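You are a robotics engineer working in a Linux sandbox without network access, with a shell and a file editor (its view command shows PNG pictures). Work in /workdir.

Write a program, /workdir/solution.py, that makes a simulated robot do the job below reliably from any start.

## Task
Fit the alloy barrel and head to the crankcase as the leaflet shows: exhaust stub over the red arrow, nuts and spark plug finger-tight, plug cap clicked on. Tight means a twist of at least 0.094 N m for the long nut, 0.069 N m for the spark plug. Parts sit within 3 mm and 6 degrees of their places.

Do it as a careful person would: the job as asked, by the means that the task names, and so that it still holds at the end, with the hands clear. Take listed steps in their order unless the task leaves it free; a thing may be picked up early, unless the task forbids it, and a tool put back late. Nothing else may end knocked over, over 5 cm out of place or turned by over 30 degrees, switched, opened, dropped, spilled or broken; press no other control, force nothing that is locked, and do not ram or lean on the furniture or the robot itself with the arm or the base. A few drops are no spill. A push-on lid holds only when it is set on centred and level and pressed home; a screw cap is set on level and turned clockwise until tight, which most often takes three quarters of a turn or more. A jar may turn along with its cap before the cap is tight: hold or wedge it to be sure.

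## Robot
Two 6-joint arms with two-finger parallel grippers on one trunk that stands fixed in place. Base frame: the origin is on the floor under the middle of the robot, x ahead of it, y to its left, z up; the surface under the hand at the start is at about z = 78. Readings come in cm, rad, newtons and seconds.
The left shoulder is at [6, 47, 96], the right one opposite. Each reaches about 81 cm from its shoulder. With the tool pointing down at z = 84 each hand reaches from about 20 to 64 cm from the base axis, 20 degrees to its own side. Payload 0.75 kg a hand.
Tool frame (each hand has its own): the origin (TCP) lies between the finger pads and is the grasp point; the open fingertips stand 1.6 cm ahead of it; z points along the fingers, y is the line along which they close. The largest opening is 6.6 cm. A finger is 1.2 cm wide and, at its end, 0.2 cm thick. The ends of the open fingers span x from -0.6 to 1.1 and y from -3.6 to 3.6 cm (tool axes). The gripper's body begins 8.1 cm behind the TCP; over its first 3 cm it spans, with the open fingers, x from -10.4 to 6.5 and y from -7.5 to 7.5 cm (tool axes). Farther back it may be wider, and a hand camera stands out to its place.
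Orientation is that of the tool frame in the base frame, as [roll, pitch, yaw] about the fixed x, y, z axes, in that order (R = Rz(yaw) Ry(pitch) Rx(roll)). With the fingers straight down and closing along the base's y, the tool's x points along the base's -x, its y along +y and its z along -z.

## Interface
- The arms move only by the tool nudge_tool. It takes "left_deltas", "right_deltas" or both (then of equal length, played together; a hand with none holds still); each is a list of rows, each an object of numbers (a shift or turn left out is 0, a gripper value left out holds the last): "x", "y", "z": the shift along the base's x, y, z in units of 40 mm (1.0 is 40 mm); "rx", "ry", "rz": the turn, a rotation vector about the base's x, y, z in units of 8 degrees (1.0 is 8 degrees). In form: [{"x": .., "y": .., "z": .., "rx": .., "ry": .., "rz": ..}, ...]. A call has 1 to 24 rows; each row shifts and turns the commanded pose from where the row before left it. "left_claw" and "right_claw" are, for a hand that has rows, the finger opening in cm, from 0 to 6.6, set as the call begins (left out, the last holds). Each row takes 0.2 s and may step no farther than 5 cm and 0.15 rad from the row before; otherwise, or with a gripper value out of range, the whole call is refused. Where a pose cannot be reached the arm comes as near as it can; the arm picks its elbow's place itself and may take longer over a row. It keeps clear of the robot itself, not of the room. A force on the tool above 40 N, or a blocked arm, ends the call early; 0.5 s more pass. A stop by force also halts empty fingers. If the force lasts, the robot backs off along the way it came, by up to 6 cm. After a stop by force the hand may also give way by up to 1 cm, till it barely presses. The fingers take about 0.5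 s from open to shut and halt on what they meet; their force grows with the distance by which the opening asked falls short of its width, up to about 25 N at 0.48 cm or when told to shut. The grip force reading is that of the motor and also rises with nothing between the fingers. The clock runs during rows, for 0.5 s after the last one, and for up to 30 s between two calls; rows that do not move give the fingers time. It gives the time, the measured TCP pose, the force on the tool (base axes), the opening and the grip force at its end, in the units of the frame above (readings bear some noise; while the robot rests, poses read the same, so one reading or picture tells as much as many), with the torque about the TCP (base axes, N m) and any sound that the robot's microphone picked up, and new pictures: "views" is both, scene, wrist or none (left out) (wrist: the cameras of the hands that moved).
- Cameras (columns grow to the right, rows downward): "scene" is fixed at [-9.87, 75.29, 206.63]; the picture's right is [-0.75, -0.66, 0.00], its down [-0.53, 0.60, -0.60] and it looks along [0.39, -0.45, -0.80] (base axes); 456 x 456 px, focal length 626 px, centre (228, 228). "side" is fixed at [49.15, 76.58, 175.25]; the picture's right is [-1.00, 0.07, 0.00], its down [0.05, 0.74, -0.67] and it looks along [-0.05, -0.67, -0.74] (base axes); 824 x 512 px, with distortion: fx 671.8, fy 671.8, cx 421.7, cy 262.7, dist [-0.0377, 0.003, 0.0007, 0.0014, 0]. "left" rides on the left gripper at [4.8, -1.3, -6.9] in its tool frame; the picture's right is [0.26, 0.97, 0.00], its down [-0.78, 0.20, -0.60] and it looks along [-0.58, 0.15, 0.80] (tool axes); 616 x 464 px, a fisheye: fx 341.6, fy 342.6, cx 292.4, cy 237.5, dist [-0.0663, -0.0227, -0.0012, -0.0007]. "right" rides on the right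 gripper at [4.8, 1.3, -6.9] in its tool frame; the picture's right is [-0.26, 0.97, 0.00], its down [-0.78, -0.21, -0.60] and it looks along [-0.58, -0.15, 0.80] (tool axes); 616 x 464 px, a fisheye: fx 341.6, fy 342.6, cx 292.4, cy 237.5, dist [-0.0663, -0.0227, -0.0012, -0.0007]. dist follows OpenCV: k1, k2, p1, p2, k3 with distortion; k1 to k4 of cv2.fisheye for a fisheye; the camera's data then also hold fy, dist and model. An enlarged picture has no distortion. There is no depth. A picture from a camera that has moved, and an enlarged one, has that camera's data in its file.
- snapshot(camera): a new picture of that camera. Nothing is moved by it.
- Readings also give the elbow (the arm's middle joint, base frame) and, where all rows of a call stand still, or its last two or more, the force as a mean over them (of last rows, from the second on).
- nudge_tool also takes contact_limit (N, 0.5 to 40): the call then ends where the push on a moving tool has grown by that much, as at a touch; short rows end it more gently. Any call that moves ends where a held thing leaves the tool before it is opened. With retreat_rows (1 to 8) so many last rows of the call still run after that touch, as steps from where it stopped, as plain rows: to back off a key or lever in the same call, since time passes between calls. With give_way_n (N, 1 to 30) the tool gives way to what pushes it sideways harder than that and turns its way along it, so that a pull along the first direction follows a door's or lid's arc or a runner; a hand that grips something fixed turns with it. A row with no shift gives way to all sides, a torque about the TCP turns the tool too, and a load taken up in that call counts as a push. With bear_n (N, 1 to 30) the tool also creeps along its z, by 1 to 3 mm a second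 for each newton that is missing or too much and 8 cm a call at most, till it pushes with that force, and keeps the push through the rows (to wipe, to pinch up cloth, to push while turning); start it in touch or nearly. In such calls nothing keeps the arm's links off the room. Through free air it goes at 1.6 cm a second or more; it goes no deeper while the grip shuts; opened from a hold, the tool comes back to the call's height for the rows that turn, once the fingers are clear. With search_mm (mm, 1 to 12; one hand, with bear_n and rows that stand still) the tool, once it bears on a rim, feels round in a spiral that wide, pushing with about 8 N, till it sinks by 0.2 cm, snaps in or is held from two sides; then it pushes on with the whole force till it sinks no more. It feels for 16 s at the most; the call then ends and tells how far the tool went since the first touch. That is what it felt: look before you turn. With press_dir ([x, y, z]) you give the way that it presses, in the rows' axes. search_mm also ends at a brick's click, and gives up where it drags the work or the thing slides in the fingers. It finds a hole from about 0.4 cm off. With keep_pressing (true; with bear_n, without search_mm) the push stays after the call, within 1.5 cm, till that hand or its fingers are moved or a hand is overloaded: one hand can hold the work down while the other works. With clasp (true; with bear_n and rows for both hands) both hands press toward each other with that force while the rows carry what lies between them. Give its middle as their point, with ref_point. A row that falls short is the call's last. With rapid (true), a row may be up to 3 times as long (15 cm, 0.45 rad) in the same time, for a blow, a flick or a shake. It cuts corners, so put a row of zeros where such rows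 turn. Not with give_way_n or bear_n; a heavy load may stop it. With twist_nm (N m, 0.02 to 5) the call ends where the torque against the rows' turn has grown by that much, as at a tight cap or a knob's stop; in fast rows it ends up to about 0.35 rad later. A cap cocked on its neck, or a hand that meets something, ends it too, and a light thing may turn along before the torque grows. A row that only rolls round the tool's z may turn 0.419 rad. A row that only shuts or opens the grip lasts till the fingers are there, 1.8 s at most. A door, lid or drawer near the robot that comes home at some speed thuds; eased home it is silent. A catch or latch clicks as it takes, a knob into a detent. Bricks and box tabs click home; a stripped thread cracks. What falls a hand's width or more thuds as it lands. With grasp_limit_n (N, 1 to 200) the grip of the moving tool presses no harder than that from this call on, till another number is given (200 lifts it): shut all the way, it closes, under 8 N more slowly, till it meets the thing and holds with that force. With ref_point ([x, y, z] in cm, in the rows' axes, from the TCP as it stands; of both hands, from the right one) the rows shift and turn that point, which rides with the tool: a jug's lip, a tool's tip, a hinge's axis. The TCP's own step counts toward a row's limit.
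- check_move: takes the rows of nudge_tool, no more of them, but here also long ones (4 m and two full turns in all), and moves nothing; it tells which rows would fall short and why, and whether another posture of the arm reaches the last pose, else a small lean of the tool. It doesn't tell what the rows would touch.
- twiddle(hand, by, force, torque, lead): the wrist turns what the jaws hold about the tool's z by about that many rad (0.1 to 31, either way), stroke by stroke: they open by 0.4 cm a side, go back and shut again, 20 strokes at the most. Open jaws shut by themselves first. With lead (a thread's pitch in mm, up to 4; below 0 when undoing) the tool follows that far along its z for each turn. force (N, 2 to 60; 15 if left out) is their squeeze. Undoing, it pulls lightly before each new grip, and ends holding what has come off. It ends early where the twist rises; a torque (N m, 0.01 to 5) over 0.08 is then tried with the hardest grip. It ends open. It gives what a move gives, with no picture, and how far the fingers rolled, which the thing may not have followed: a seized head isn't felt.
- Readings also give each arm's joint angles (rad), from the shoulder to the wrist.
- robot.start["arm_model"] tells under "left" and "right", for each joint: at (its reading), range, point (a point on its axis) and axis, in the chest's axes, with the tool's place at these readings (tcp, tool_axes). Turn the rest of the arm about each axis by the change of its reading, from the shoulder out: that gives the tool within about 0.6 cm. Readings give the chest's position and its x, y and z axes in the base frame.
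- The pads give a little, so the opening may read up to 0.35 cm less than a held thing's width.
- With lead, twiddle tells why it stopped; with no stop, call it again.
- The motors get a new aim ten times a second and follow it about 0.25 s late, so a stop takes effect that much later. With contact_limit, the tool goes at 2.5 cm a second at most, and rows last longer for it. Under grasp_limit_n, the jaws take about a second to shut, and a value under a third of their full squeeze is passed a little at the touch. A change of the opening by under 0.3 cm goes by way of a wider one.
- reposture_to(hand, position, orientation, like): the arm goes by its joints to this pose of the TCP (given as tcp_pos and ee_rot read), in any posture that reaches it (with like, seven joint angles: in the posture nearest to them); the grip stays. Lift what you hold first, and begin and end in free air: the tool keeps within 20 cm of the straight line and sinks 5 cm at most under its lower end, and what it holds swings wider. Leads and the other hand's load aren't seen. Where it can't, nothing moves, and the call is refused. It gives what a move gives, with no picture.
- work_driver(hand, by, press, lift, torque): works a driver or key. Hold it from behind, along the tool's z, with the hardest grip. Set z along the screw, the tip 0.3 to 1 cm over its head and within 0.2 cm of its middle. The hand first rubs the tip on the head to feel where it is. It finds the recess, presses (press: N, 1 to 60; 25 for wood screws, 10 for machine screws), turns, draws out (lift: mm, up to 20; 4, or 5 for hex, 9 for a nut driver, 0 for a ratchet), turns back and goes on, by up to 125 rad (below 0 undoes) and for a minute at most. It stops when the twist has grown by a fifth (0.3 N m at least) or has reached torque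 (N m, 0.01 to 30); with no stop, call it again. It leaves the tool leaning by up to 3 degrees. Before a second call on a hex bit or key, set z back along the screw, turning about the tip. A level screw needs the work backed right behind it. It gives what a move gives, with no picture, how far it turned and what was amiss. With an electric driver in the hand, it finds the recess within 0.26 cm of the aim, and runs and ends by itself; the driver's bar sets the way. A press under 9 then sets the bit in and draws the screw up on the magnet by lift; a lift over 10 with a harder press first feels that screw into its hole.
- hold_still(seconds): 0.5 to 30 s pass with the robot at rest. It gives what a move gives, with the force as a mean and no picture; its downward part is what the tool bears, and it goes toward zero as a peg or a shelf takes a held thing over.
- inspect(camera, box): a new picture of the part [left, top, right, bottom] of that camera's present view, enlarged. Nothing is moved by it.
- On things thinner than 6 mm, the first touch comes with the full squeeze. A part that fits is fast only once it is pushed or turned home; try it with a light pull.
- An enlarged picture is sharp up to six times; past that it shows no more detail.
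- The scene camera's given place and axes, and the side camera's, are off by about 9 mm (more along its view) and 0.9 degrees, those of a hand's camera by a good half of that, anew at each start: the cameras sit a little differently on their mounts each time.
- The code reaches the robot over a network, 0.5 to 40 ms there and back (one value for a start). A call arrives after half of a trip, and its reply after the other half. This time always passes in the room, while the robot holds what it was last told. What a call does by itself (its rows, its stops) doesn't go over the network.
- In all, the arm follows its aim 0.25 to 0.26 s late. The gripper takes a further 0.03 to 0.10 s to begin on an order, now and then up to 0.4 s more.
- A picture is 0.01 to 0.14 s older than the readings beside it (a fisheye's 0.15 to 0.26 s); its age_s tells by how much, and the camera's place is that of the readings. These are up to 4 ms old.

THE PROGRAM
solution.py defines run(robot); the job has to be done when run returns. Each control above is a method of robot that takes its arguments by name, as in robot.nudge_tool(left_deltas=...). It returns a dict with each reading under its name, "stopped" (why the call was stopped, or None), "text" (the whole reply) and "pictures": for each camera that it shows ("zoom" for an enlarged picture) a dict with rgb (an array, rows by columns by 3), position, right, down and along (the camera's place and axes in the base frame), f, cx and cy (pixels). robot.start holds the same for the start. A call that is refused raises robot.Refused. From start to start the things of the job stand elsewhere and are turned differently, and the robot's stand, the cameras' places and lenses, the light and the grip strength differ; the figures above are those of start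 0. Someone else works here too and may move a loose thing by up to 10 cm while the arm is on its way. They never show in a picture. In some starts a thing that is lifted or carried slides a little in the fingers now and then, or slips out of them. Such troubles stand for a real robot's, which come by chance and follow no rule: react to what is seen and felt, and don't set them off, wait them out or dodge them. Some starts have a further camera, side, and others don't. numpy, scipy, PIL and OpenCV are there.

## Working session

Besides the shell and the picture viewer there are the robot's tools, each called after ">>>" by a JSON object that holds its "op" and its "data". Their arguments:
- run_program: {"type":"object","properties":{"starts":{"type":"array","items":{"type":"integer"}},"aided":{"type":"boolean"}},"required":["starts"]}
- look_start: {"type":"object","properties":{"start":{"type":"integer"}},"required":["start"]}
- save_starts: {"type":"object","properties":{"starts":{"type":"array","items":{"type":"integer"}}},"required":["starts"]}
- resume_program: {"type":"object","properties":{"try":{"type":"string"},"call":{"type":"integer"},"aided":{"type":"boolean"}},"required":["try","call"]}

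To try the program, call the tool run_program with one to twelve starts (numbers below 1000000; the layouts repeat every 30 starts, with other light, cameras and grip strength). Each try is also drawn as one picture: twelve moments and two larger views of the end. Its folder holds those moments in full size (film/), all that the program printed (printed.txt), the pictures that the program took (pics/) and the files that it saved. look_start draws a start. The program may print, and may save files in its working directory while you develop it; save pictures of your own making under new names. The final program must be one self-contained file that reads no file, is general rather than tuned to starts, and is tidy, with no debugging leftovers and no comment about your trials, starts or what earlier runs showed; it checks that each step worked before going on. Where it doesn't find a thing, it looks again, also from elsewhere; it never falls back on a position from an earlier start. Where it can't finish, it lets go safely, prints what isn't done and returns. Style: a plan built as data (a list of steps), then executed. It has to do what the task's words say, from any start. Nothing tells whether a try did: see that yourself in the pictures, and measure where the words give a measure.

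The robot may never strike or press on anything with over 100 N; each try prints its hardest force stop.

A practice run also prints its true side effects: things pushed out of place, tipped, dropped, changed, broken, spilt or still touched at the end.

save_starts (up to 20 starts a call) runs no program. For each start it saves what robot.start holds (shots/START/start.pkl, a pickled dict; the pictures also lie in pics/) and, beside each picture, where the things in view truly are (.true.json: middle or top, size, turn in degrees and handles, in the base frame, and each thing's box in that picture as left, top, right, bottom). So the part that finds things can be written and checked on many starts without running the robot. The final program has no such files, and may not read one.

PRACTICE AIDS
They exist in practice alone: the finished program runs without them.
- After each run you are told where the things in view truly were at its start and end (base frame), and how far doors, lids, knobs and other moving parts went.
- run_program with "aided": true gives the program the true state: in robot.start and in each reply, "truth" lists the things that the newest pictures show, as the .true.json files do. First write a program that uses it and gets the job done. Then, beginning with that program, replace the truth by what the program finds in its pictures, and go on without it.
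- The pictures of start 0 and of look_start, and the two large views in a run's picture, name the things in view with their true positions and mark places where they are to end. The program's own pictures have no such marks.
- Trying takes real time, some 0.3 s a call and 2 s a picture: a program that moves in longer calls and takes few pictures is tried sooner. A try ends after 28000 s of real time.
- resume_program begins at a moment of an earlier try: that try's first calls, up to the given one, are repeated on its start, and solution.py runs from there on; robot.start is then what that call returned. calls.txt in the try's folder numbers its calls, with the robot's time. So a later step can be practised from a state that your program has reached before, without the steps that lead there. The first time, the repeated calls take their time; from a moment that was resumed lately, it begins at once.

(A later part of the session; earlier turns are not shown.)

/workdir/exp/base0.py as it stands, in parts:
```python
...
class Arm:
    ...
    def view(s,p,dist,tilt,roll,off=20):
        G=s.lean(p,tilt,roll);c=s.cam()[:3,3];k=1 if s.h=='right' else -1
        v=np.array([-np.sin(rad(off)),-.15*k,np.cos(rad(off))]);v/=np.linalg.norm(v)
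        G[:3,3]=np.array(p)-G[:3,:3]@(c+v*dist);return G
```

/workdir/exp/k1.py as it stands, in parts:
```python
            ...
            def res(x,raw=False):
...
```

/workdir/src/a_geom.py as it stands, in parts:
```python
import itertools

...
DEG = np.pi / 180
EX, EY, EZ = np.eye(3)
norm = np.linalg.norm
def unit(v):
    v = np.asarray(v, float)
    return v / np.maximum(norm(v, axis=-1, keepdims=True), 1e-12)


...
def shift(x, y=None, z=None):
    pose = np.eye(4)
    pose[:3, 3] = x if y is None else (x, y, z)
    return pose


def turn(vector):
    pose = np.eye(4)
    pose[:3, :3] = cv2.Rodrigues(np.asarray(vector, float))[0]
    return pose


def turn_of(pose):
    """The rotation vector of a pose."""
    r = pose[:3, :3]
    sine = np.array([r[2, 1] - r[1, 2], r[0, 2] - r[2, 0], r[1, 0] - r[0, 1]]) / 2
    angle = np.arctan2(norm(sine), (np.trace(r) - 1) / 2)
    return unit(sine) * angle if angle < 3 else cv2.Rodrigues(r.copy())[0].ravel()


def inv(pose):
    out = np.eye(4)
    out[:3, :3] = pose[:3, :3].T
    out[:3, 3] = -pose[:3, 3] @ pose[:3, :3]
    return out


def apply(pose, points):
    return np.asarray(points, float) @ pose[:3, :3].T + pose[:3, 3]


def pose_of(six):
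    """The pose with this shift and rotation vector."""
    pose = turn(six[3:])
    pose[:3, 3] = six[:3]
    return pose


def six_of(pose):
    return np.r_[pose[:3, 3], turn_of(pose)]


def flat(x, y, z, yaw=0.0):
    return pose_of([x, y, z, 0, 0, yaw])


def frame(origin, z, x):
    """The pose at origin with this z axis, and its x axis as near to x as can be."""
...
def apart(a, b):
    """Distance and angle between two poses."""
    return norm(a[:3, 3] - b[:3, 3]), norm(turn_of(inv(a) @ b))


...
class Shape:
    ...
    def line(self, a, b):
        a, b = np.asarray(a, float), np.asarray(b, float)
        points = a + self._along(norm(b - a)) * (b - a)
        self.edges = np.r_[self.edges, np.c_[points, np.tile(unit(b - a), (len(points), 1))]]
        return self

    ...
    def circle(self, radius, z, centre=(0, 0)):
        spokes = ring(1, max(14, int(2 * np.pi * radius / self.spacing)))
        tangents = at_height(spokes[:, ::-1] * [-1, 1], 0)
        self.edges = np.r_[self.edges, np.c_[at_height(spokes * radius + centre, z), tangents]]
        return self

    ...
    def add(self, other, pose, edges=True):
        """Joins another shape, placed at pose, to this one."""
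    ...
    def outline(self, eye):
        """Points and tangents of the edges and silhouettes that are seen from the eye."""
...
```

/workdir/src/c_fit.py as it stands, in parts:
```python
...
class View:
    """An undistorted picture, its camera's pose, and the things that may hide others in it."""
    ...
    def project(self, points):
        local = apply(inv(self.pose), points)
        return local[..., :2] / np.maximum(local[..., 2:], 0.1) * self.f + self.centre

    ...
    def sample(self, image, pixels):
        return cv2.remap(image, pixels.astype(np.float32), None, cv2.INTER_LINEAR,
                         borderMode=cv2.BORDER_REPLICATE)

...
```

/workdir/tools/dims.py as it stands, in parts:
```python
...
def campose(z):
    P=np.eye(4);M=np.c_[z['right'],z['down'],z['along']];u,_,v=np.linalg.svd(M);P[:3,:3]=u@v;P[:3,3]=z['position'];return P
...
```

```bash
cd /workdir; export OMP_NUM_THREADS=1 OPENBLAS_NUM_THREADS=1; cat > exp/v3.py <<'E'
src=open('/workdir/exp/k1.py').read().split("if __name__")[0];exec(src)
np.set_printoptions(precision=3)
for r in (29,19,28):
  tr,log=pickle.load(open(f'runs/007_start{r}/log.pkl','rb'))
  for hand in ('right','left'):
    L=[z for z in log if z['hand']==hand]
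    A=np.concatenate([np.c_[campose(z)[:3,:3],np.eye(3)] for z in L]);b=np.concatenate([z['pose'][:3,3]-z['position'] for z in L])
    x=np.linalg.lstsq(A,b,rcond=None)[0];res=(b-A@x).reshape(-1,3)
    m=np.mean([six_of(inv(z['pose'])@campose(z)) for z in L],0)
    print(r,hand,-turn(m[3:])[:3,:3]@x[:3],x[3:],res.std(0), m[3:].round(4).tolist())
    if r==29 and hand=='right':
        X=pose_of(np.r_[4.8,1.3,-6.9,m[3:]])
        for z in L[:45]: print(z['tag'][:5],z['pose'][:3,3],z['position']-(z['pose']@X)[:3,3],turn_of(campose(z)@inv(z['pose']@X))*57)
E
python exp/v3.py
```

```text
29 right [ 4.775  1.261 -6.928] [ 0.075  0.095 -0.   ] [0.015 0.013 0.017] [-0.4487, -0.5825, 1.759]
crank [ 32.97 -23.89 105.32] [-0.039 -0.087  0.029] [-0.023 -0.003 -0.039]
crank [ 27.01  -4.58 108.21] [-0.06  -0.118  0.067] [ 0.024  0.085 -0.056]
crank [ 37.44 -18.5  112.12] [-0.063 -0.077  0.052] [-0.042 -0.021 -0.066]
crank [ 41.85  -9.85 104.37] [-0.059 -0.101  0.066] [-0.037  0.033 -0.003]
crank [ 36.96 -29.38 105.02] [-0.032 -0.065  0.047] [-0.086 -0.034 -0.044]
crank [ 27.87  -8.82 111.46] [-0.086 -0.158 -0.008] [-0.051  0.06   0.005]
crank [ 37.61 -11.63 109.25] [-0.125 -0.102  0.022] [-0.016 -0.045 -0.019]
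crank [ 37.62 -11.63 109.25] [-0.107 -0.093  0.019] [-0.082  0.079  0.013]
cylin [ 37.55 -11.7  109.21] [-0.109 -0.085  0.005] [-0.103  0.027 -0.072]
cylin [ 41.11 -12.8  109.43] [-0.122 -0.077  0.035] [-0.037  0.031  0.022]
cylin [ 32.87  -0.37 114.83] [-0.129 -0.113 -0.013] [ 0.012 -0.034  0.031]
cylin [ 35.   -14.32 111.91] [-0.12  -0.126  0.005] [-0.018  0.025  0.037]
cylin [ 35.73  -7.99 110.84] [-0.122 -0.116  0.005] [ 0.016  0.022 -0.027]
cylin [ 25.68  -5.63 110.74] [-0.108 -0.129  0.004] [-0.045  0.027  0.01 ]
cylin [ 35.32 -14.24 117.65] [-0.081 -0.141  0.026] [-0.028  0.062 -0.084]
cylin [ 46.12 -33.48 109.55] [-0.037 -0.099  0.027] [-0.077  0.023  0.058]
alloy [ 51.95 -19.07 109.33] [-0.081 -0.022  0.03 ] [-0.095 -0.006 -0.065]
alloy [ 44.96 -25.27 110.67] [-0.139 -0.059 -0.038] [-0.048  0.031 -0.032]
alloy [ 50.02 -21.18 114.51] [-0.066 -0.056 -0.003] [-0.011  0.046 -0.054]
alloy [ 47.75 -24.27 109.91] [-0.132 -0.057 -0.014] [-0.025 -0.022 -0.092]
alloy [ 48.82 -18.07 110.76] [-0.07  -0.018 -0.016] [-0.072 -0.041 -0.006]
alloy [ 50.23 -25.78 110.02] [-0.13  -0.054  0.013] [ 0.003 -0.071 -0.015]
alloy [ 42.48 -27.29 112.98] [-0.142 -0.086  0.017] [-0.066  0.01   0.015]
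alloy [ 47.37 -25.29 111.03] [-0.14  -0.051  0.008] [-0.071 -0.023 -0.087]
crank [ 41.93 -13.45 116.29] [-0.076 -0.045 -0.003] [-0.101  0.008 -0.019]
crank [ 43.4  -10.79 105.84] [-0.114 -0.101 -0.035] [-0.059 -0.011 -0.037]
crank [ 43.43 -11.75 106.76] [-0.099 -0.119 -0.004] [-0.005  0.018 -0.023]
crank [ 45.38 -21.02 101.86] [-0.122 -0.149 -0.054] [-0.037 -0.019  0.09 ]
crank [ 41.42   1.13 101.93] [-0.141 -0.044 -0.018] [-0.095 -0.062 -0.069]
crank [45.49 -1.7  99.2 ] [-0.082 -0.157 -0.031] [-0.001 -0.002  0.065]
crank [ 41.96   0.06 107.94] [-0.118 -0.04  -0.021] [-0.058 -0.011 -0.059]
crank [47.26  1.31 98.54] [-0.137 -0.11   0.001] [ 0.035 -0.016 -0.01 ]
crank [40.66 -8.19 93.93] [-0.096 -0.111 -0.019] [0.021 0.031 0.012]
crank [41.85 -8.47 94.52] [-0.073 -0.147 -0.022] [-0.024  0.004  0.   ]
crank [40.6  -8.26 93.91] [-0.102 -0.121 -0.018] [-0.026 -0.002 -0.04 ]
crank [40.4  -7.03 94.63] [-0.111 -0.131 -0.01 ] [-0.009  0.088  0.011]
crank [40.53 -8.1  93.93] [-0.107 -0.139 -0.001] [-0.072  0.076  0.029]
crank [40.39 -8.35 95.01] [-0.081 -0.126 -0.047] [-0.073  0.037  0.016]
crank [40.58 -8.03 95.16] [-0.107 -0.123 -0.001] [-0.014  0.05   0.028]
finge [41.18 -9.2  83.21] [-0.116 -0.151 -0.008] [-0.01   0.025 -0.014]
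finge [40.84 -9.24 82.5 ] [-0.091 -0.154 -0.024] [-0.019 -0.039 -0.02 ]
finge [40.66 -9.45 81.86] [-0.1   -0.13  -0.033] [-0.047 -0.005 -0.057]
finge [40.61 -9.7  81.5 ] [-0.123 -0.138 -0.018] [-0.048 -0.018 -0.009]
alloy [ 29.48 -21.47  86.61] [-0.091 -0.113  0.041] [-0.089  0.007 -0.04 ]
alloy [ 29.89 -23.79  81.99] [-0.066 -0.127 -0.005] [-0.103 -0.002 -0.056]
29 left [ 4.783 -1.264 -6.952] [0.034 0.056 0.036] [0.013 0.013 0.013] [-0.5434, -0.4193, 1.264]
19 right [ 4.784  1.259 -6.935] [ 0.066 -0.066  0.008] [0.013 0.019 0.018] [-0.4475, -0.5817, 1.7601]
19 left [ 4.781 -1.26  -6.942] [ 0.038 -0.022  0.026] [0.014 0.014 0.014] [-0.5425, -0.4186, 1.264]
28 right [ 4.785  1.267 -6.94 ] [-0.106 -0.046  0.016] [0.014 0.016 0.021] [-0.4492, -0.5827, 1.7593]
28 left [ 4.868 -1.285 -6.89 ] [-0.052 -0.016  0.041] [0.02  0.014 0.014] [-0.5431, -0.4195, 1.2639]
```

```bash
cd /workdir; cat > src/b_arm.py <<'E'
# ---------------------------------------------------------------- the arms

UPPER_ARM, ELBOW_CRANK, FOREARM, HAND_LENGTH = 30.0, 5.955, 30.0, 19.96
LINKS = [(0, 0, 0), (0, 0, 0), (ELBOW_CRANK, 0, UPPER_ARM), (0, 0, FOREARM), (0, 0, 0),
         (0, 0, HAND_LENGTH)]
JOINT_AXES = [2, 1, 1, 2, 1, 2]
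LOWEST = np.array([-2.9, -1.4, 0.5, -2.0, 0.25, -2.95])
HIGHEST = np.array([2.9, 1.17, 2.6, 2.0, 2.1, 2.95])
FULL_OPENING = 6.6


class Setback(Exception):
    """Something did not go as planned, and may be tried again."""


def link_poses(q):
    """The poses of the six links, from the shoulder; the last is the tool's."""
    poses, pose = [], np.eye(4)
    for angle, offset, axis in zip(q, LINKS, JOINT_AXES):
        c, s, (x, y, z) = math.cos(angle), math.sin(angle), offset
        pose = pose @ np.array([[c, -s, 0, x], [s, c, 0, y], [0, 0, 1, z], [0, 0, 0, 1]] if axis == 2
                               else [[c, 0, s, x], [0, 1, 0, y], [-s, 0, c, z], [0, 0, 0, 1]])
        poses.append(pose)
    return poses


def joint_rates(q, point=(0, 0, 0)):
    """How a point of the tool shifts, and the tool turns, with each joint (base axes)."""
    poses = link_poses(q)
    axes = np.array([pose[:3, k] for pose, k in zip(poses, JOINT_AXES)])
    levers = apply(poses[-1], point) - np.array([pose[:3, 3] for pose in poses])
    return np.c_[np.cross(axes, levers), axes].T


def joints_for(pose):
    """The elbow-up joint angles for a tool pose given from the shoulder, or None."""
    x, y, z = pose[:3, 3] - HAND_LENGTH * pose[:3, 2]
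    upper, crank = math.hypot(UPPER_ARM, ELBOW_CRANK), math.atan2(ELBOW_CRANK, UPPER_ARM)
    cosine = (x * x + y * y + z * z - upper ** 2 - FOREARM ** 2) / (2 * upper * FOREARM)
    if abs(cosine) >= 1:
        return None
    bend = math.acos(cosine)
    lean = (math.atan2(math.hypot(x, y), z)
            - math.atan2(FOREARM * math.sin(bend), upper + FOREARM * cosine))
    q = [math.atan2(y, x), lean - crank, bend + crank]
    r = link_poses(q)[-1][:3, :3].T @ pose[:3, :3]
    return np.array(q + [math.atan2(r[1, 2], r[0, 2]), math.acos(max(-1, min(r[2, 2], 1))),
                         math.atan2(r[2, 1], -r[2, 0])])


def lens_pixels(picture, local):
    """Where points, given in a hand camera's axes, lie in its fisheye picture."""
    angle = np.arctan2(norm(local[:, :2], axis=1), local[:, 2])[:, None]
    angle = np.minimum(angle, 1.3)
    bent = angle * (1 + sum(k * angle ** (2 * i + 2) for i, k in enumerate(picture["dist"])))
    return unit(local[:, :2]) * bent * [picture["f"], picture["fy"]] + [picture["cx"], picture["cy"]]


class Arm:
    """One arm: its readings, the errors that they bear, and its plain moves."""

    def __init__(self, robot, side):
        self.robot, self.side = robot, side
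        self.outward = 1 if side == "left" else -1
        self.shoulder = np.add(robot.start["chest position"],
                               robot.start["arm_model"][side]["point"][1])
        self.errors = np.zeros(15)        # joint offsets, shift of the stand, pose of the camera
        self.play = np.full(6, 0.003)     # how far each joint's friction lets it trail its aim
        self.slack = np.zeros(6)          # where the aim lies within that play
        self.held = self.grip = None      # the thing in the fingers, and its pose in the tool
        self.take(robot.start)
        self.aim = self.q.copy()
        self.lens = robot.start["pictures"][side]
        self.mount = inv(self.tool()) @ frame(self.lens["position"], self.lens["along"],
                                              self.lens["right"])

    def take(self, reply):
        """Notes the readings of a reply; the tool's place refines the coarse joint angles."""
        def reading(name):
            return np.array(reply[f"{self.side}_{name}"], float)
        q = np.delete(reading("joint angles"), 2) * np.where(np.equal(JOINT_AXES, 2), -self.outward, 1)
        roll, pitch, yaw = reading("ee_rot")
        tool = link_poses(q)[-1]
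        miss = np.r_[reading("tcp_pos") - self.shoulder - tool[:3, 3],
                     turn_of(turn(EZ * yaw) @ turn(EY * pitch) @ turn(EX * roll) @ inv(tool))]
        weights = np.array([0.07, 0.07, 0.07, 1, 1, 1])
        rates = joint_rates(q) * weights[:, None]
        self.q = q + np.linalg.solve(rates.T @ rates + np.eye(6), rates.T @ (miss * weights))
        self.force = reading("mean force" if f"{self.side}_mean force" in reply else "wrist_force")
        self.opening = float(reading("gripper_width"))
        self.reply = reply

    def stand(self):
        return shift(self.shoulder + self.errors[6:9])

    def tool(self, q=None):
        return self.stand() @ link_poses((self.q if q is None else q) + self.errors[:6])[-1]

    def eye(self):
        """The camera's pose in the tool."""
        return pose_of(self.errors[9:]) @ self.mount

    def rates(self, point=(0, 0, 0), q=None):
        return joint_rates((self.q if q is None else q) + self.errors[:6], point)

    def solve(self, pose, leeway=0.0):
        """The joint readings at which the tool truly has this pose, or None."""
        q = joints_for(inv(self.stand()) @ pose)
        if q is None:
            return None
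        q -= self.errors[:6]
        return q if (q > LOWEST - leeway).all() and (q < HIGHEST + leeway).all() else None

    def bearing(self, point):
        return math.atan2(point[1] - self.shoulder[1], point[0] - self.shoulder[0])

    def leaning(self, point, lean=0.0, roll=0.0, sway=0.0):
        """The tool's pose at a point: downward, but leaning away from the shoulder and sideways."""
        return (shift(point) @ turn(EZ * self.bearing(point)) @ turn(EX * sway)
                @ turn(EY * (np.pi - lean)) @ turn(EZ * roll))

    def send(self, aims, claw=None, **options):
        """Moves the aim through these joint angles, one a row. Tells whether it got through."""
        poses = [link_poses(q)[-1] for q in [self.aim] + list(aims)]
        rows = [dict(zip(("x", "y", "z", "rx", "ry", "rz"),
                         np.r_[(b - a)[:3, 3] / 4, turn_of(b @ inv(a)) / (8 * DEG)].round(6).tolist()))
                for a, b in zip(poses, poses[1:])]
        if claw is not None:
            options[f"{self.side}_claw"] = float(np.clip(claw, 0, FULL_OPENING))
        for first in range(0, len(rows), 24):
            self.take(self.robot.nudge_tool(**{f"{self.side}_deltas": rows[first:first + 24]},
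                                            **options))
            if self.reply["stopped"]:
                break
        for aim in aims:
            self.slack = np.clip(self.slack + aim - self.aim, -self.play, self.play)
            self.aim = np.array(aim)
        if self.reply["stopped"] or "bear_n" in options:
            self.aim, self.slack = self.q.copy(), np.zeros(6)
        return not self.reply["stopped"]

    def follow(self, path, speed=20.0, **options):
        """Moves the aim along a path of joint angles, at most this fast (cm/s), easing in and out."""
        corners = np.array([self.aim] + list(path))
        dense = np.concatenate([np.linspace(a, b, int(np.abs(b - a).max() / 0.05) + 1, endpoint=False)
                                for a, b in zip(corners, corners[1:])] + [corners[-1:]])
        poses = [link_poses(q)[-1] for q in dense]
        steps = np.array([apart(a, b) for a, b in zip(poses, poses[1:])]) / [0.2 * speed, 0.14]
        steps = np.maximum(steps.max(axis=1), np.abs(np.diff(dense, axis=0)).max(axis=1) / 0.2)
        gone = np.r_[0, np.cumsum(steps + 1e-9)]
        for count in itertools.count(1):
            paces = np.minimum(1, 0.4 * np.minimum(np.arange(count) + 1, count - np.arange(count)))
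            if paces.sum() >= gone[-1]:
                break
        marks = np.cumsum(paces) / paces.sum() * gone[-1]
        return self.send(np.array([np.interp(marks, gone, joint) for joint in dense.T]).T, **options)
E
sed -i 's/^import itertools$/import itertools\nimport math/' src/a_geom.py
cat > tools/build.py <<'E'
import sys,glob
parts=[open(f).read().strip('\n') for f in sorted(glob.glob('/workdir/src/*.py'))]+[open(f).read() for f in sys.argv[1:]]
open('/workdir/solution.py','w').write('\n\n\n'.join(parts)+'\n')
E
cat > exp/e8.py <<'E'
import pickle,os,time
np.set_printoptions(suppress=True,linewidth=170,precision=3)
def run(robot):
    print(os.getcwd(),os.path.exists('/workdir/src'),os.cpu_count())
    R,L=Arm(robot,'right'),Arm(robot,'left');log=[];mv=[]
    def rec(a,tag): mv.append((tag,a.reply['t'],a.aim.copy(),a.q.copy(),a.force.copy(),a.reply[a.side+'_tcp_pos']))
    def zoom(a,p,r,tag):
        C=a.tool()@a.eye();v=apply(inv(C),p)[None];u=lens_pixels(a.lens,v)[0];e=r/norm(v)*342
        box=[max(0,int(u[0]-e)),max(0,int(u[1]-e)),min(616,int(u[0]+e)),min(464,int(u[1]+e))]
        z=robot.inspect(camera=a.side,box=box)['pictures']['zoom'];log.append(dict(z,tag=tag,C=C,R=R.tool(),Rq=R.q,w=R.opening,box=box))
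    for a in (R,L): a.follow([a.solve(a.leaning([30,25*a.outward,112],10*DEG))])
    P=np.array([36,-14,104.])
    R.follow([R.solve(R.leaning(P))])
    G=L.leaning([24,12,110],60*DEG);L.follow([L.solve(G)])
    for k in range(4):
        eye=(L.tool()@L.eye())[:3,3];d=P-eye;az=math.atan2(d[1],d[0])
        G=flat(*P,az+(k-1)*np.pi/2)@turn(EY*np.pi);q=R.solve(G,.08)
        if q is None: continue
        R.follow([q],claw=6.6);robot.hold_still(seconds=.5);zoom(L,P+[0,0,8],15,'hand');zoom(L,P+[0,0,3],7,'fing')
        if k<2:
            R.send([R.aim]*4,claw=1.3);zoom(L,P+[0,0,3],7,'fing')
    L.follow([L.solve(L.leaning([30,25,112],10*DEG))])
    R.follow([R.solve(R.leaning([46,-24,104]))]);rec(R,'arrive');print(R.reply['text'])
    for k in range(6): R.take(robot.hold_still(seconds=.5*(k+1)));rec(R,'hold')
    for amp in (.002,.004):
      for s in [1]*int(.024/amp)+[-1]*int(.032/amp)+[1]*int(.028/amp):
        R.send([R.aim+s*amp*np.array([1,1,-1,1.5,1.5,2])]);rec(R,'step')
    for k in range(6): R.take(robot.hold_still(seconds=.5*(k+1)));rec(R,'hold')
    R.send([R.aim-.004*np.array([1,1,-1,1,1,1])]);rec(R,'back')
    for k in range(4): R.take(robot.hold_still(seconds=1*(k+1)));rec(R,'hold')
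    pickle.dump((log,mv),open('log.pkl','wb'))
E
python tools/build.py exp/e8.py; python - <<'E'
import pickle
exec(open('/workdir/solution.py').read())
class Rb: start=pickle.load(open('/workdir/shots/3/start.pkl','rb'))
print({k:v for k,v in Rb.start['pictures']['right'].items() if k!='rgb'})
R,L=Arm(Rb,'right'),Arm(Rb,'left');print(six_of(R.mount),R.q,L.q,L.solve(L.leaning([24,12,110],60*DEG)),R.solve(R.leaning([36,-14,104])),L.solve(L.leaning([30,25,112],10*DEG)))
print((L.leaning([24,12,110],60*DEG)@L.eye()))
E
```

```text
{'position': array([ 21.61, -10.76, 116.  ]), 'right': array([ 0.253,  0.967, -0.014]), 'down': array([ 0.779, -0.196,  0.595]), 'along': array([ 0.573, -0.162, -0.803]), 'f': 341.6, 'cx': 292.4, 'cy': 237.5, 'fy': 342.6, 'dist': array([-0.066, -0.023, -0.001, -0.001]), 'model': 'fisheye', 'age_s': 0.214}
[ 4.723  1.141 -6.922 -0.451 -0.583  1.76 ] [ 1.046  0.176  1.243 -0.     1.738  1.042] [-1.046  0.184  1.266 -0.     1.709 -1.042] [-1.096 -0.439  2.201  0.     0.333 -0.   ] [ 0.833  0.302  1.232 -0.     1.607  0.   ] [-0.742 -0.211  1.611 -0.     1.567 -0.   ]
[[  0.802   0.122   0.585  18.987]
 [  0.555   0.21   -0.805  18.824]
 [ -0.221   0.97    0.1   109.329]
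 [  0.      0.      0.      1.   ]]
```

>>> {"op": "run_program", "data": {"starts": [4]}}

```text
start 4: the program ran to its end; ended at 127 s after 107 calls; force stops 0; side effects: none; picture: runs/008_start4/film.png
truly, at the start (base frame, cm): crankcase middle [56.3, 0.3, 89.2], turned 13.0 degrees; base gasket middle [41.2, 21.5, 80.1], turned -84.0 degrees; alloy barrel middle [58.2, -20.7, 83.2], turned 44.0 degrees; copper head gasket middle [55.0, 21.0, 80.0], turned -98.0 degrees; cylinder head middle [41.8, -16.0, 80.7], turned -85.0 degrees; long nut middle [56.3, 30.6, 80.7], turned 87.0 degrees; long nut middle [46.8, 35.2, 80.7], turned -37.0 degrees; long nut middle [32.4, 13.0, 79.5], turned 7.0 degrees; long nut middle [43.1, -7.4, 80.7], turned 167.0 degrees; spark plug middle [50.1, 39.2, 81.2], turned 6.0 degrees; plug cap middle [39.3, 9.9, 81.7], turned 36.0 degrees; engine parts board middle [49.0, 4.0, 79.3], turned -90.0 degrees
truly, at the end (base frame, cm): crankcase middle [56.3, 0.3, 89.2], turned 13.0 degrees; base gasket middle [41.2, 21.5, 80.1], turned -84.0 degrees; alloy barrel middle [58.2, -20.7, 83.2], turned 44.0 degrees; copper head gasket middle [55.0, 21.0, 80.0], turned -98.0 degrees; cylinder head middle [41.8, -16.0, 80.7], turned -85.0 degrees; long nut middle [56.3, 30.6, 80.7], turned 87.0 degrees; long nut middle [46.8, 35.2, 80.7], turned -37.0 degrees; long nut middle [32.4, 13.0, 79.5], turned 7.0 degrees; long nut middle [43.1, -7.4, 80.7], turned 167.0 degrees; spark plug middle [50.1, 39.2, 81.2], turned 6.0 degrees; plug cap middle [39.3, 9.9, 81.7], turned 36.0 degrees; engine parts board middle [49.0, 4.0, 79.3], turned -90.0 degrees; vice jaw middle [32.0, -59.0, 85.0], slid to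 0.0 (shut 0.0, open 8.0)
truly, parts that move: vice jaw slides from 0 (shut) to 80 (open) mm: 0 at the start, 0 to 0 on the way, 0 at the end
/workdir/runs/008_start4 True 2
t: 41.3
left_tcp_pos: [29.85, 25.01, 112.23]
left_ee_rot: [-3.126, 0.175, 2.395]
left_wrist_force: [-2.7, 3.0, -3.6]
left_wrist_torque: [-0.12, -0.08, -0.03]
left_gripper_width: 6.6
left_grip_force: 0.0
left_joint angles: [0.735, -0.215, 0.0, 1.607, 0.017, 1.574, -0.014]
left_elbow: [5.56, 47.59, 126.31]
right_tcp_pos: [45.83, -24.11, 104.0]
right_ee_rot: [3.128, -0.009, -2.615]
right_wrist_force: [-7.6, -3.3, -3.8]
right_wrist_torque: [0.0, -0.16, -0.01]
right_gripper_width: 6.6
right_grip_force: 0.1
right_joint angles: [0.515, 0.361, 0.0, 1.141, 0.014, 1.648, -0.012]
right_elbow: [20.32, -39.1, 121.76]
right joints allow a turn about the tool's z of: [2.967, -2.967]
chest position: [0.02, -0.01, 96.0]
chest axes: [[1.0, 0.0, 0.0], [0.0, 1.0, 0.0], [0.0, 0.0, 1.0]]
```

```bash
cd /workdir; export OMP_NUM_THREADS=1 OPENBLAS_NUM_THREADS=1; cat > tools/env.py <<'E'
import sys,pickle,glob,json,time
for _f in sorted(glob.glob('/workdir/src/*.py')): exec(compile(open(_f).read(),_f,'exec'))
np.set_printoptions(suppress=True,linewidth=190,precision=2)
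def campose(z): return frame(z['position'],z['along'],z['right'])
def draw(view,items,img=None,col=(255,0,255)):
    img=view.rgb.copy() if img is None else img
    for sh,po in items:
        _,px,n=view.outline(sh,po)
        for p in px: cv2.circle(img,tuple(np.round(p*16).astype(int)),16,col,-1,cv2.LINE_AA,4)
    return img
def save(ims,name='m',cols=3,scale=1):
    ims=[cv2.resize(i,(int(616*scale),int(616*scale)),interpolation=cv2.INTER_AREA) for i in ims]
    cols=min(cols,len(ims))
    while len(ims)%cols: ims.append(0*ims[0])
    cv2.imwrite(f'/workdir/pics/{name}.png',np.vstack([np.hstack(ims[i:i+cols]) for i in range(0,len(ims),cols)])[...,::-1])
E
cat > exp/v4.py <<'E'
exec(open('/workdir/tools/env.py').read())
log,mv=pickle.load(open('runs/008_start4/log.pkl','rb'))
np.set_printoptions(precision=1)
q0=mv[0][2]
for i,m in enumerate(mv):
    if m[0]!='step' or i%2: print(m[0],m[1],round((m[2]-q0)[0]*1e3),(m[3]-q0)*1e3,(m[2]-m[3])*1e3,m[4])
print([(z['tag'],z['w']) for z in log])
save([z['rgb'][::-1,::-1] for z in log if z['tag']=='hand'],'m',2,1)
E
python exp/v4.py
```

```text
arrive 41.3 0 [ -6.5  -0.2   0.3  14.1   9.7 -10.9] [  6.5   0.2  -0.3 -14.1  -9.7  10.9] [-7.6 -3.3 -3.8]
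hold 42.3 0 [ -7.1   0.1  -0.5  15.9   9.9 -11.1] [  7.1  -0.1   0.5 -15.9  -9.9  11.1] [-6.6 -3.7 -3.1]
hold 43.9 0 [ -7.1   0.5  -1.5  16.   10.  -11.1] [  7.1  -0.5   1.5 -16.  -10.   11.1] [-6.3 -3.6 -3. ]
hold 45.9 0 [ -7.    1.   -3.   15.8  10.4 -10.1] [  7.   -1.    3.  -15.8 -10.4  10.1] [-5.7 -3.2 -2.5]
hold 48.4 0 [ -6.9   1.1  -3.4  15.8  10.3 -10. ] [  6.9  -1.1   3.4 -15.8 -10.3  10. ] [-5.  -2.6 -2.1]
hold 51.4 0 [ -7.2   2.2  -5.3  15.8  11.  -10.1] [  7.2  -2.2   5.3 -15.8 -11.   10.1] [-4.3 -2.3 -1.8]
hold 54.9 0 [ -7.2   3.   -6.6  15.8  11.3 -10.2] [  7.2  -3.    6.6 -15.8 -11.3  10.2] [-3.4 -2.  -1.3]
step 55.6 2 [-7.3  3.3 -7.2 15.9 12.2 -8.2] [  9.3  -1.3   5.2 -12.9  -9.2  12.2] [-8.1 -4.  -2.9]
step 57.1 6 [-3.9  4.1 -7.7 24.7 14.9  4.4] [  9.9   1.9   1.7 -15.7  -5.9   7.6] [-5.7 -3.9 -2.6]
step 58.5 10 [ 2.1  6.2 -7.7 24.5 18.   9.4] [ 7.9  3.8 -2.3 -9.5 -3.  10.6] [-2.8 -1.9 -0.5]
step 60.0 14 [  6.1  14.9 -16.8  31.7  28.5  22.4] [  7.9  -0.9   2.8 -10.7  -7.5   5.6] [-7.7 -4.7 -3.8]
step 61.4 18 [  7.3  15.2 -17.5  40.9  30.2  24.5] [ 10.7   2.8  -0.5 -13.9  -3.2  11.5] [-3.7 -3.  -1.4]
step 62.8 22 [ 13.3  20.1 -22.5  48.1  37.3  39. ] [  8.7   1.9   0.5 -15.1  -4.3   5. ] [-6.5 -3.5 -3.4]
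step 64.2 22 [ 14.1  25.1 -27.6  48.9  45.3  40.6] [  7.9  -3.1   5.6 -15.9 -12.3   3.4] [-7.7 -4.5 -4.4]
step 65.7 18 [ 13.7  24.8 -27.2  45.1  38.6  38.6] [  4.3  -6.8   9.2 -18.1 -11.6  -2.6] [-2.6 -1.7 -1.2]
step 67.1 14 [  9.   25.3 -26.8  40.5  34.4  26.9] [  5.  -11.3  12.8 -19.5 -13.4   1.1] [3.  1.9 1.3]
step 68.6 10 [  5.   24.9 -26.4  35.3  30.2  15. ] [  5.  -14.9  16.4 -20.3 -15.2   5. ] [4.1 3.  3.3]
step 70.0 6 [ -0.1  24.  -19.8  32.6  24.7   9.8] [  6.1 -18.   13.8 -23.6 -15.7   2.2] [6.  3.  2.8]
step 71.5 2 [ -3.3  23.2 -11.5  23.2  14.6   5.6] [  5.3 -21.2   9.5 -20.2 -11.6  -1.6] [6.2 4.  1.8]
step 72.9 -2 [ -6.4  23.  -12.2  10.6  14.7  -6. ] [  4.4 -25.   14.2 -13.6 -17.7   2. ] [7.4 3.7 1.9]
step 74.5 -6 [-11.1  20.1  -7.   10.3   4.2  -9.8] [  5.1 -26.1  13.  -19.3 -13.2  -2.2] [8.2 4.8 1.7]
step 76.0 -6 [-14.4  18.9  -5.9  10.2   3.7 -22.5] [  8.4 -24.9  11.9 -19.2 -12.7  10.5] [7.3 5.  1.2]
step 77.5 -2 [-12.7  18.   -5.1  14.2   3.9 -13.5] [ 10.7 -20.    7.1 -17.2  -6.9   9.5] [5.  2.9 0.5]
step 78.9 2 [-6.1 18.1 -5.  15.6  9.3 -4.7] [  8.1 -16.1   3.  -12.6  -6.3   8.7] [-0.7 -0.9 -1.9]
step 80.4 6 [-0.7 18.  -8.8 15.9 15.8  7.6] [  6.7 -12.    2.8  -6.9  -6.8   4.4] [-3.1 -1.  -2.5]
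step 81.8 10 [ 1.6 17.8 -9.3 26.1 19.3 10.8] [  8.4  -7.8  -0.7 -11.1  -4.3   9.2] [-2.8 -1.7 -2.3]
step 83.2 14 [  5.3  17.7 -15.3  35.9  30.7  23.2] [  8.7  -3.7   1.3 -14.9  -9.7   4.8] [-5.1 -3.1 -3.5]
step 84.7 18 [ 10.6  18.2 -16.5  36.5  31.1  29.9] [ 7.4 -0.2 -1.5 -9.5 -4.1  6.1] [-2.8 -2.  -1.4]
step 86.1 24 [ 13.5  24.3 -24.   50.6  42.6  41.8] [ 10.5  -0.3   0.  -14.6  -6.6   6.2] [-6.4 -5.4 -2.8]
step 87.5 32 [ 24.   29.9 -30.   58.   51.1  53.3] [  8.    2.1  -2.  -10.   -3.1  10.7] [-6.3 -4.1 -3.7]
step 89.0 40 [ 33.4  40.6 -40.6  72.1  67.8  72.8] [  6.6  -0.6   0.6 -12.1  -7.8   7.2] [-8.1 -4.8 -3.9]
step 90.4 40 [ 34.6  41.2 -41.1  75.6  68.3  83.7] [  5.4  -1.2   1.1 -15.6  -8.3  -3.7] [-7.5 -3.4 -3.5]
step 91.9 32 [ 29.3  40.8 -40.7  66.5  62.2  68.7] [  2.7  -8.8   8.7 -18.5 -14.2  -4.7] [2.4 0.5 1.5]
step 93.3 24 [ 20.4  40.8 -37.4  54.7  51.1  51.2] [  3.6 -16.8  13.4 -18.7 -15.1  -3.2] [0.3 1.1 0.2]
step 94.9 16 [  9.   39.8 -32.2  45.1  39.   31.2] [  7.  -23.8  16.2 -21.1 -15.    0.8] [7.3 4.6 2.4]
step 96.4 16 [  8.5  39.4 -29.3  37.9  35.5  22. ] [  7.5 -23.4  13.3 -13.9 -11.5  10. ] [9.  5.  2.4]
step 97.8 24 [ 13.2  38.9 -28.7  49.3  41.   37.6] [ 10.8 -14.9   4.7 -13.3  -5.   10.4] [ 0.2  0.  -1.8]
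step 99.3 32 [ 23.8  39.4 -31.4  59.3  54.3  58.8] [  8.2  -7.4  -0.6 -11.3  -6.3   5.2] [-4.5 -3.5 -4.7]
step 100.8 40 [ 33.1  39.5 -40.1  68.   63.9  77.3] [ 6.9  0.5  0.1 -8.  -3.9  2.7] [-3.4 -2.5 -1.3]
hold 101.8 40 [ 33.2  39.5 -40.3  68.   63.9  77.4] [ 6.8  0.5  0.3 -8.  -3.9  2.6] [-3.8 -2.5 -1.4]
hold 103.3 40 [ 33.3  40.  -41.3  68.   64.5  77.4] [ 6.7 -0.   1.3 -8.  -4.5  2.6] [-3.6 -2.4 -1.4]
hold 105.3 40 [ 33.5  39.9 -41.2  68.   63.8  77.5] [ 6.5  0.1  1.2 -8.  -3.8  2.5] [-3.3 -2.1 -1.4]
hold 107.8 40 [ 33.5  40.5 -42.   68.   63.9  77.5] [ 6.5 -0.5  2.  -8.  -3.9  2.5] [-2.8 -1.8 -1.1]
hold 110.9 40 [ 34.2  40.9 -42.   68.2  63.6  77.8] [ 5.8 -0.9  2.  -8.2 -3.6  2.2] [-2.4 -1.7 -0.8]
hold 114.4 40 [ 34.3  41.6 -42.9  68.8  64.   77.9] [ 5.7 -1.6  2.9 -8.8 -4.   2.1] [-2.1 -1.3 -0.4]
back 115.1 36 [ 33.9  41.7 -43.1  69.8  64.7  77.9] [  2.1  -5.7   7.1 -13.8  -8.7  -1.9] [-5.2 -2.8 -2.8]
hold 116.6 36 [ 31.6  42.  -44.5  70.   66.5  77.3] [  4.4  -6.    8.5 -14.  -10.5  -1.3] [-5.  -2.9 -2.7]
hold 119.1 36 [ 31.5  42.3 -45.4  70.   66.9  77.2] [  4.5  -6.3   9.4 -14.  -10.9  -1.2] [-4.6 -2.6 -2.3]
hold 122.7 36 [ 31.4  42.5 -46.6  69.9  66.8  77.1] [  4.6  -6.5  10.6 -13.9 -10.8  -1.1] [-3.7 -2.  -1.7]
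hold 127.2 36 [ 31.2  43.2 -48.1  69.8  67.9  77.1] [  4.8  -7.2  12.1 -13.8 -11.9  -1.1] [-3.  -1.6 -1.3]
[('hand', 6.62), ('fing', 6.62), ('fing', 1.33), ('hand', 6.62), ('fing', 6.62), ('fing', 1.35), ('hand', 6.6), ('fing', 6.6), ('hand', 6.6), ('fing', 6.6)]
```

View /workdir/pics/m.png

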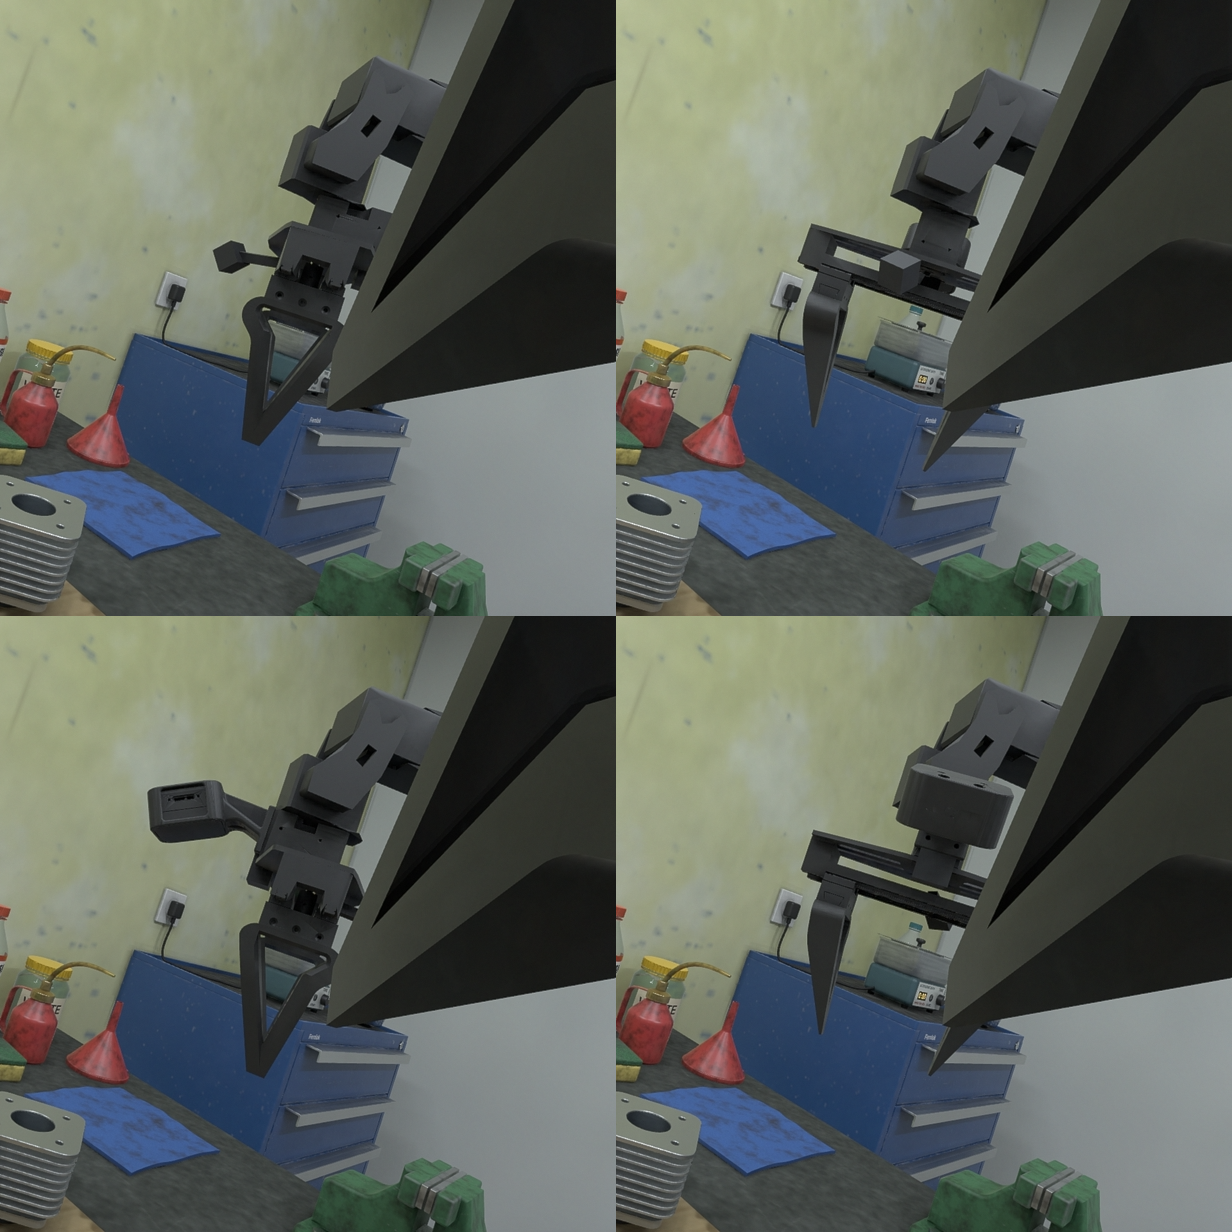

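```bash
cd /workdir; export OMP_NUM_THREADS=1 OPENBLAS_NUM_THREADS=1; python -c "import matplotlib" ; cat >> tools/env.py <<'E'
def plot(panels,name='p',W=1400,H=150):
    out=[]
    for title,curves in panels:
        im=np.full((H,W,3),255,np.uint8);xs=np.concatenate([c[0] for c in curves]);ys=np.concatenate([c[1] for c in curves])
        x0,x1,y0,y1=xs.min(),xs.max(),ys.min(),ys.max()+1e-9
        for (x,y),col in zip(curves,[(200,0,0),(0,0,220),(0,150,0),(0,0,0)]):
            P=np.c_[(np.array(x)-x0)/(x1-x0)*(W-20)+10,H-8-(np.array(y)-y0)/(y1-y0)*(H-16)].astype(np.int32)
            cv2.polylines(im,[P],False,col,1,cv2.LINE_AA)
            for p in P: cv2.circle(im,tuple(map(int,p)),2,col,-1)
        cv2.putText(im,f'{title} [{y0:.2f},{y1:.2f}]',(5,14),0,.45,(0,0,0),1);im[-1]=128;out.append(im)
    cv2.imwrite(f'/workdir/pics/{name}.png',np.vstack(out))
E
cat > exp/v5.py <<'E'
exec(open('/workdir/tools/env.py').read())
log,mv=pickle.load(open('runs/008_start4/log.pkl','rb'))
t=np.array([m[1] for m in mv]);A=np.array([m[2] for m in mv]);Q=np.array([m[3] for m in mv]);F=np.array([m[4] for m in mv])
plot([(f'q{j}',[(t,(A[:,j]-A[0,j])*1e3),(t,(Q[:,j]-A[0,j])*1e3)]) for j in range(6)]+[('F',[(t,F[:,k]) for k in range(3)])])
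H=[z for z in log if z['tag']=='hand'];ims=[]
for z,ax,off in ((H[2],0,None),(H[3],1,None)):
    v=View(z,z['C']);S=24
    a,b=np.meshgrid(np.arange(-14*S,12*S)/S,np.arange(-27*S,5*S)/S)
    P=np.zeros(a.shape+(3,));P[...,ax]=a;P[...,2]=b
    print(apply(inv(z['R']),z['C'][:3,3]))
    im=v.sample(z['rgb'],v.project(apply(z['R'],P)));im=(255*(im/255.)**.6).astype(np.uint8)
    for k in range(-14,12,2): cv2.line(im,((k+14)*S,0),((k+14)*S,999),(255,255,0) if k else (255,0,0),1);cv2.putText(im,str(k),((k+14)*S+2,12),0,.4,(255,0,0))
    for k in range(-26,5,2): cv2.line(im,(0,(k+27)*S),(999,(k+27)*S),(255,255,0) if k else (255,0,0),1);cv2.putText(im,str(k),(2,(k+27)*S-2),0,.4,(255,0,0))
    ims.append(im)
cv2.imwrite('pics/m.png',np.hstack(ims)[...,::-1])
save([(255*(z['rgb'][::-1,::-1]/255.)**.6).astype(np.uint8) for z in log if z['tag']=='fing'],'m2',3,.8)
E
python exp/v5.py
```

```text
[ 0.24 36.83 -6.07]
[-36.95   0.22  -5.27]Traceback (most recent call last):
  File "<string>", line 1, in <module>
    import matplotlib
ModuleNotFoundError: No module named 'matplotlib'
```

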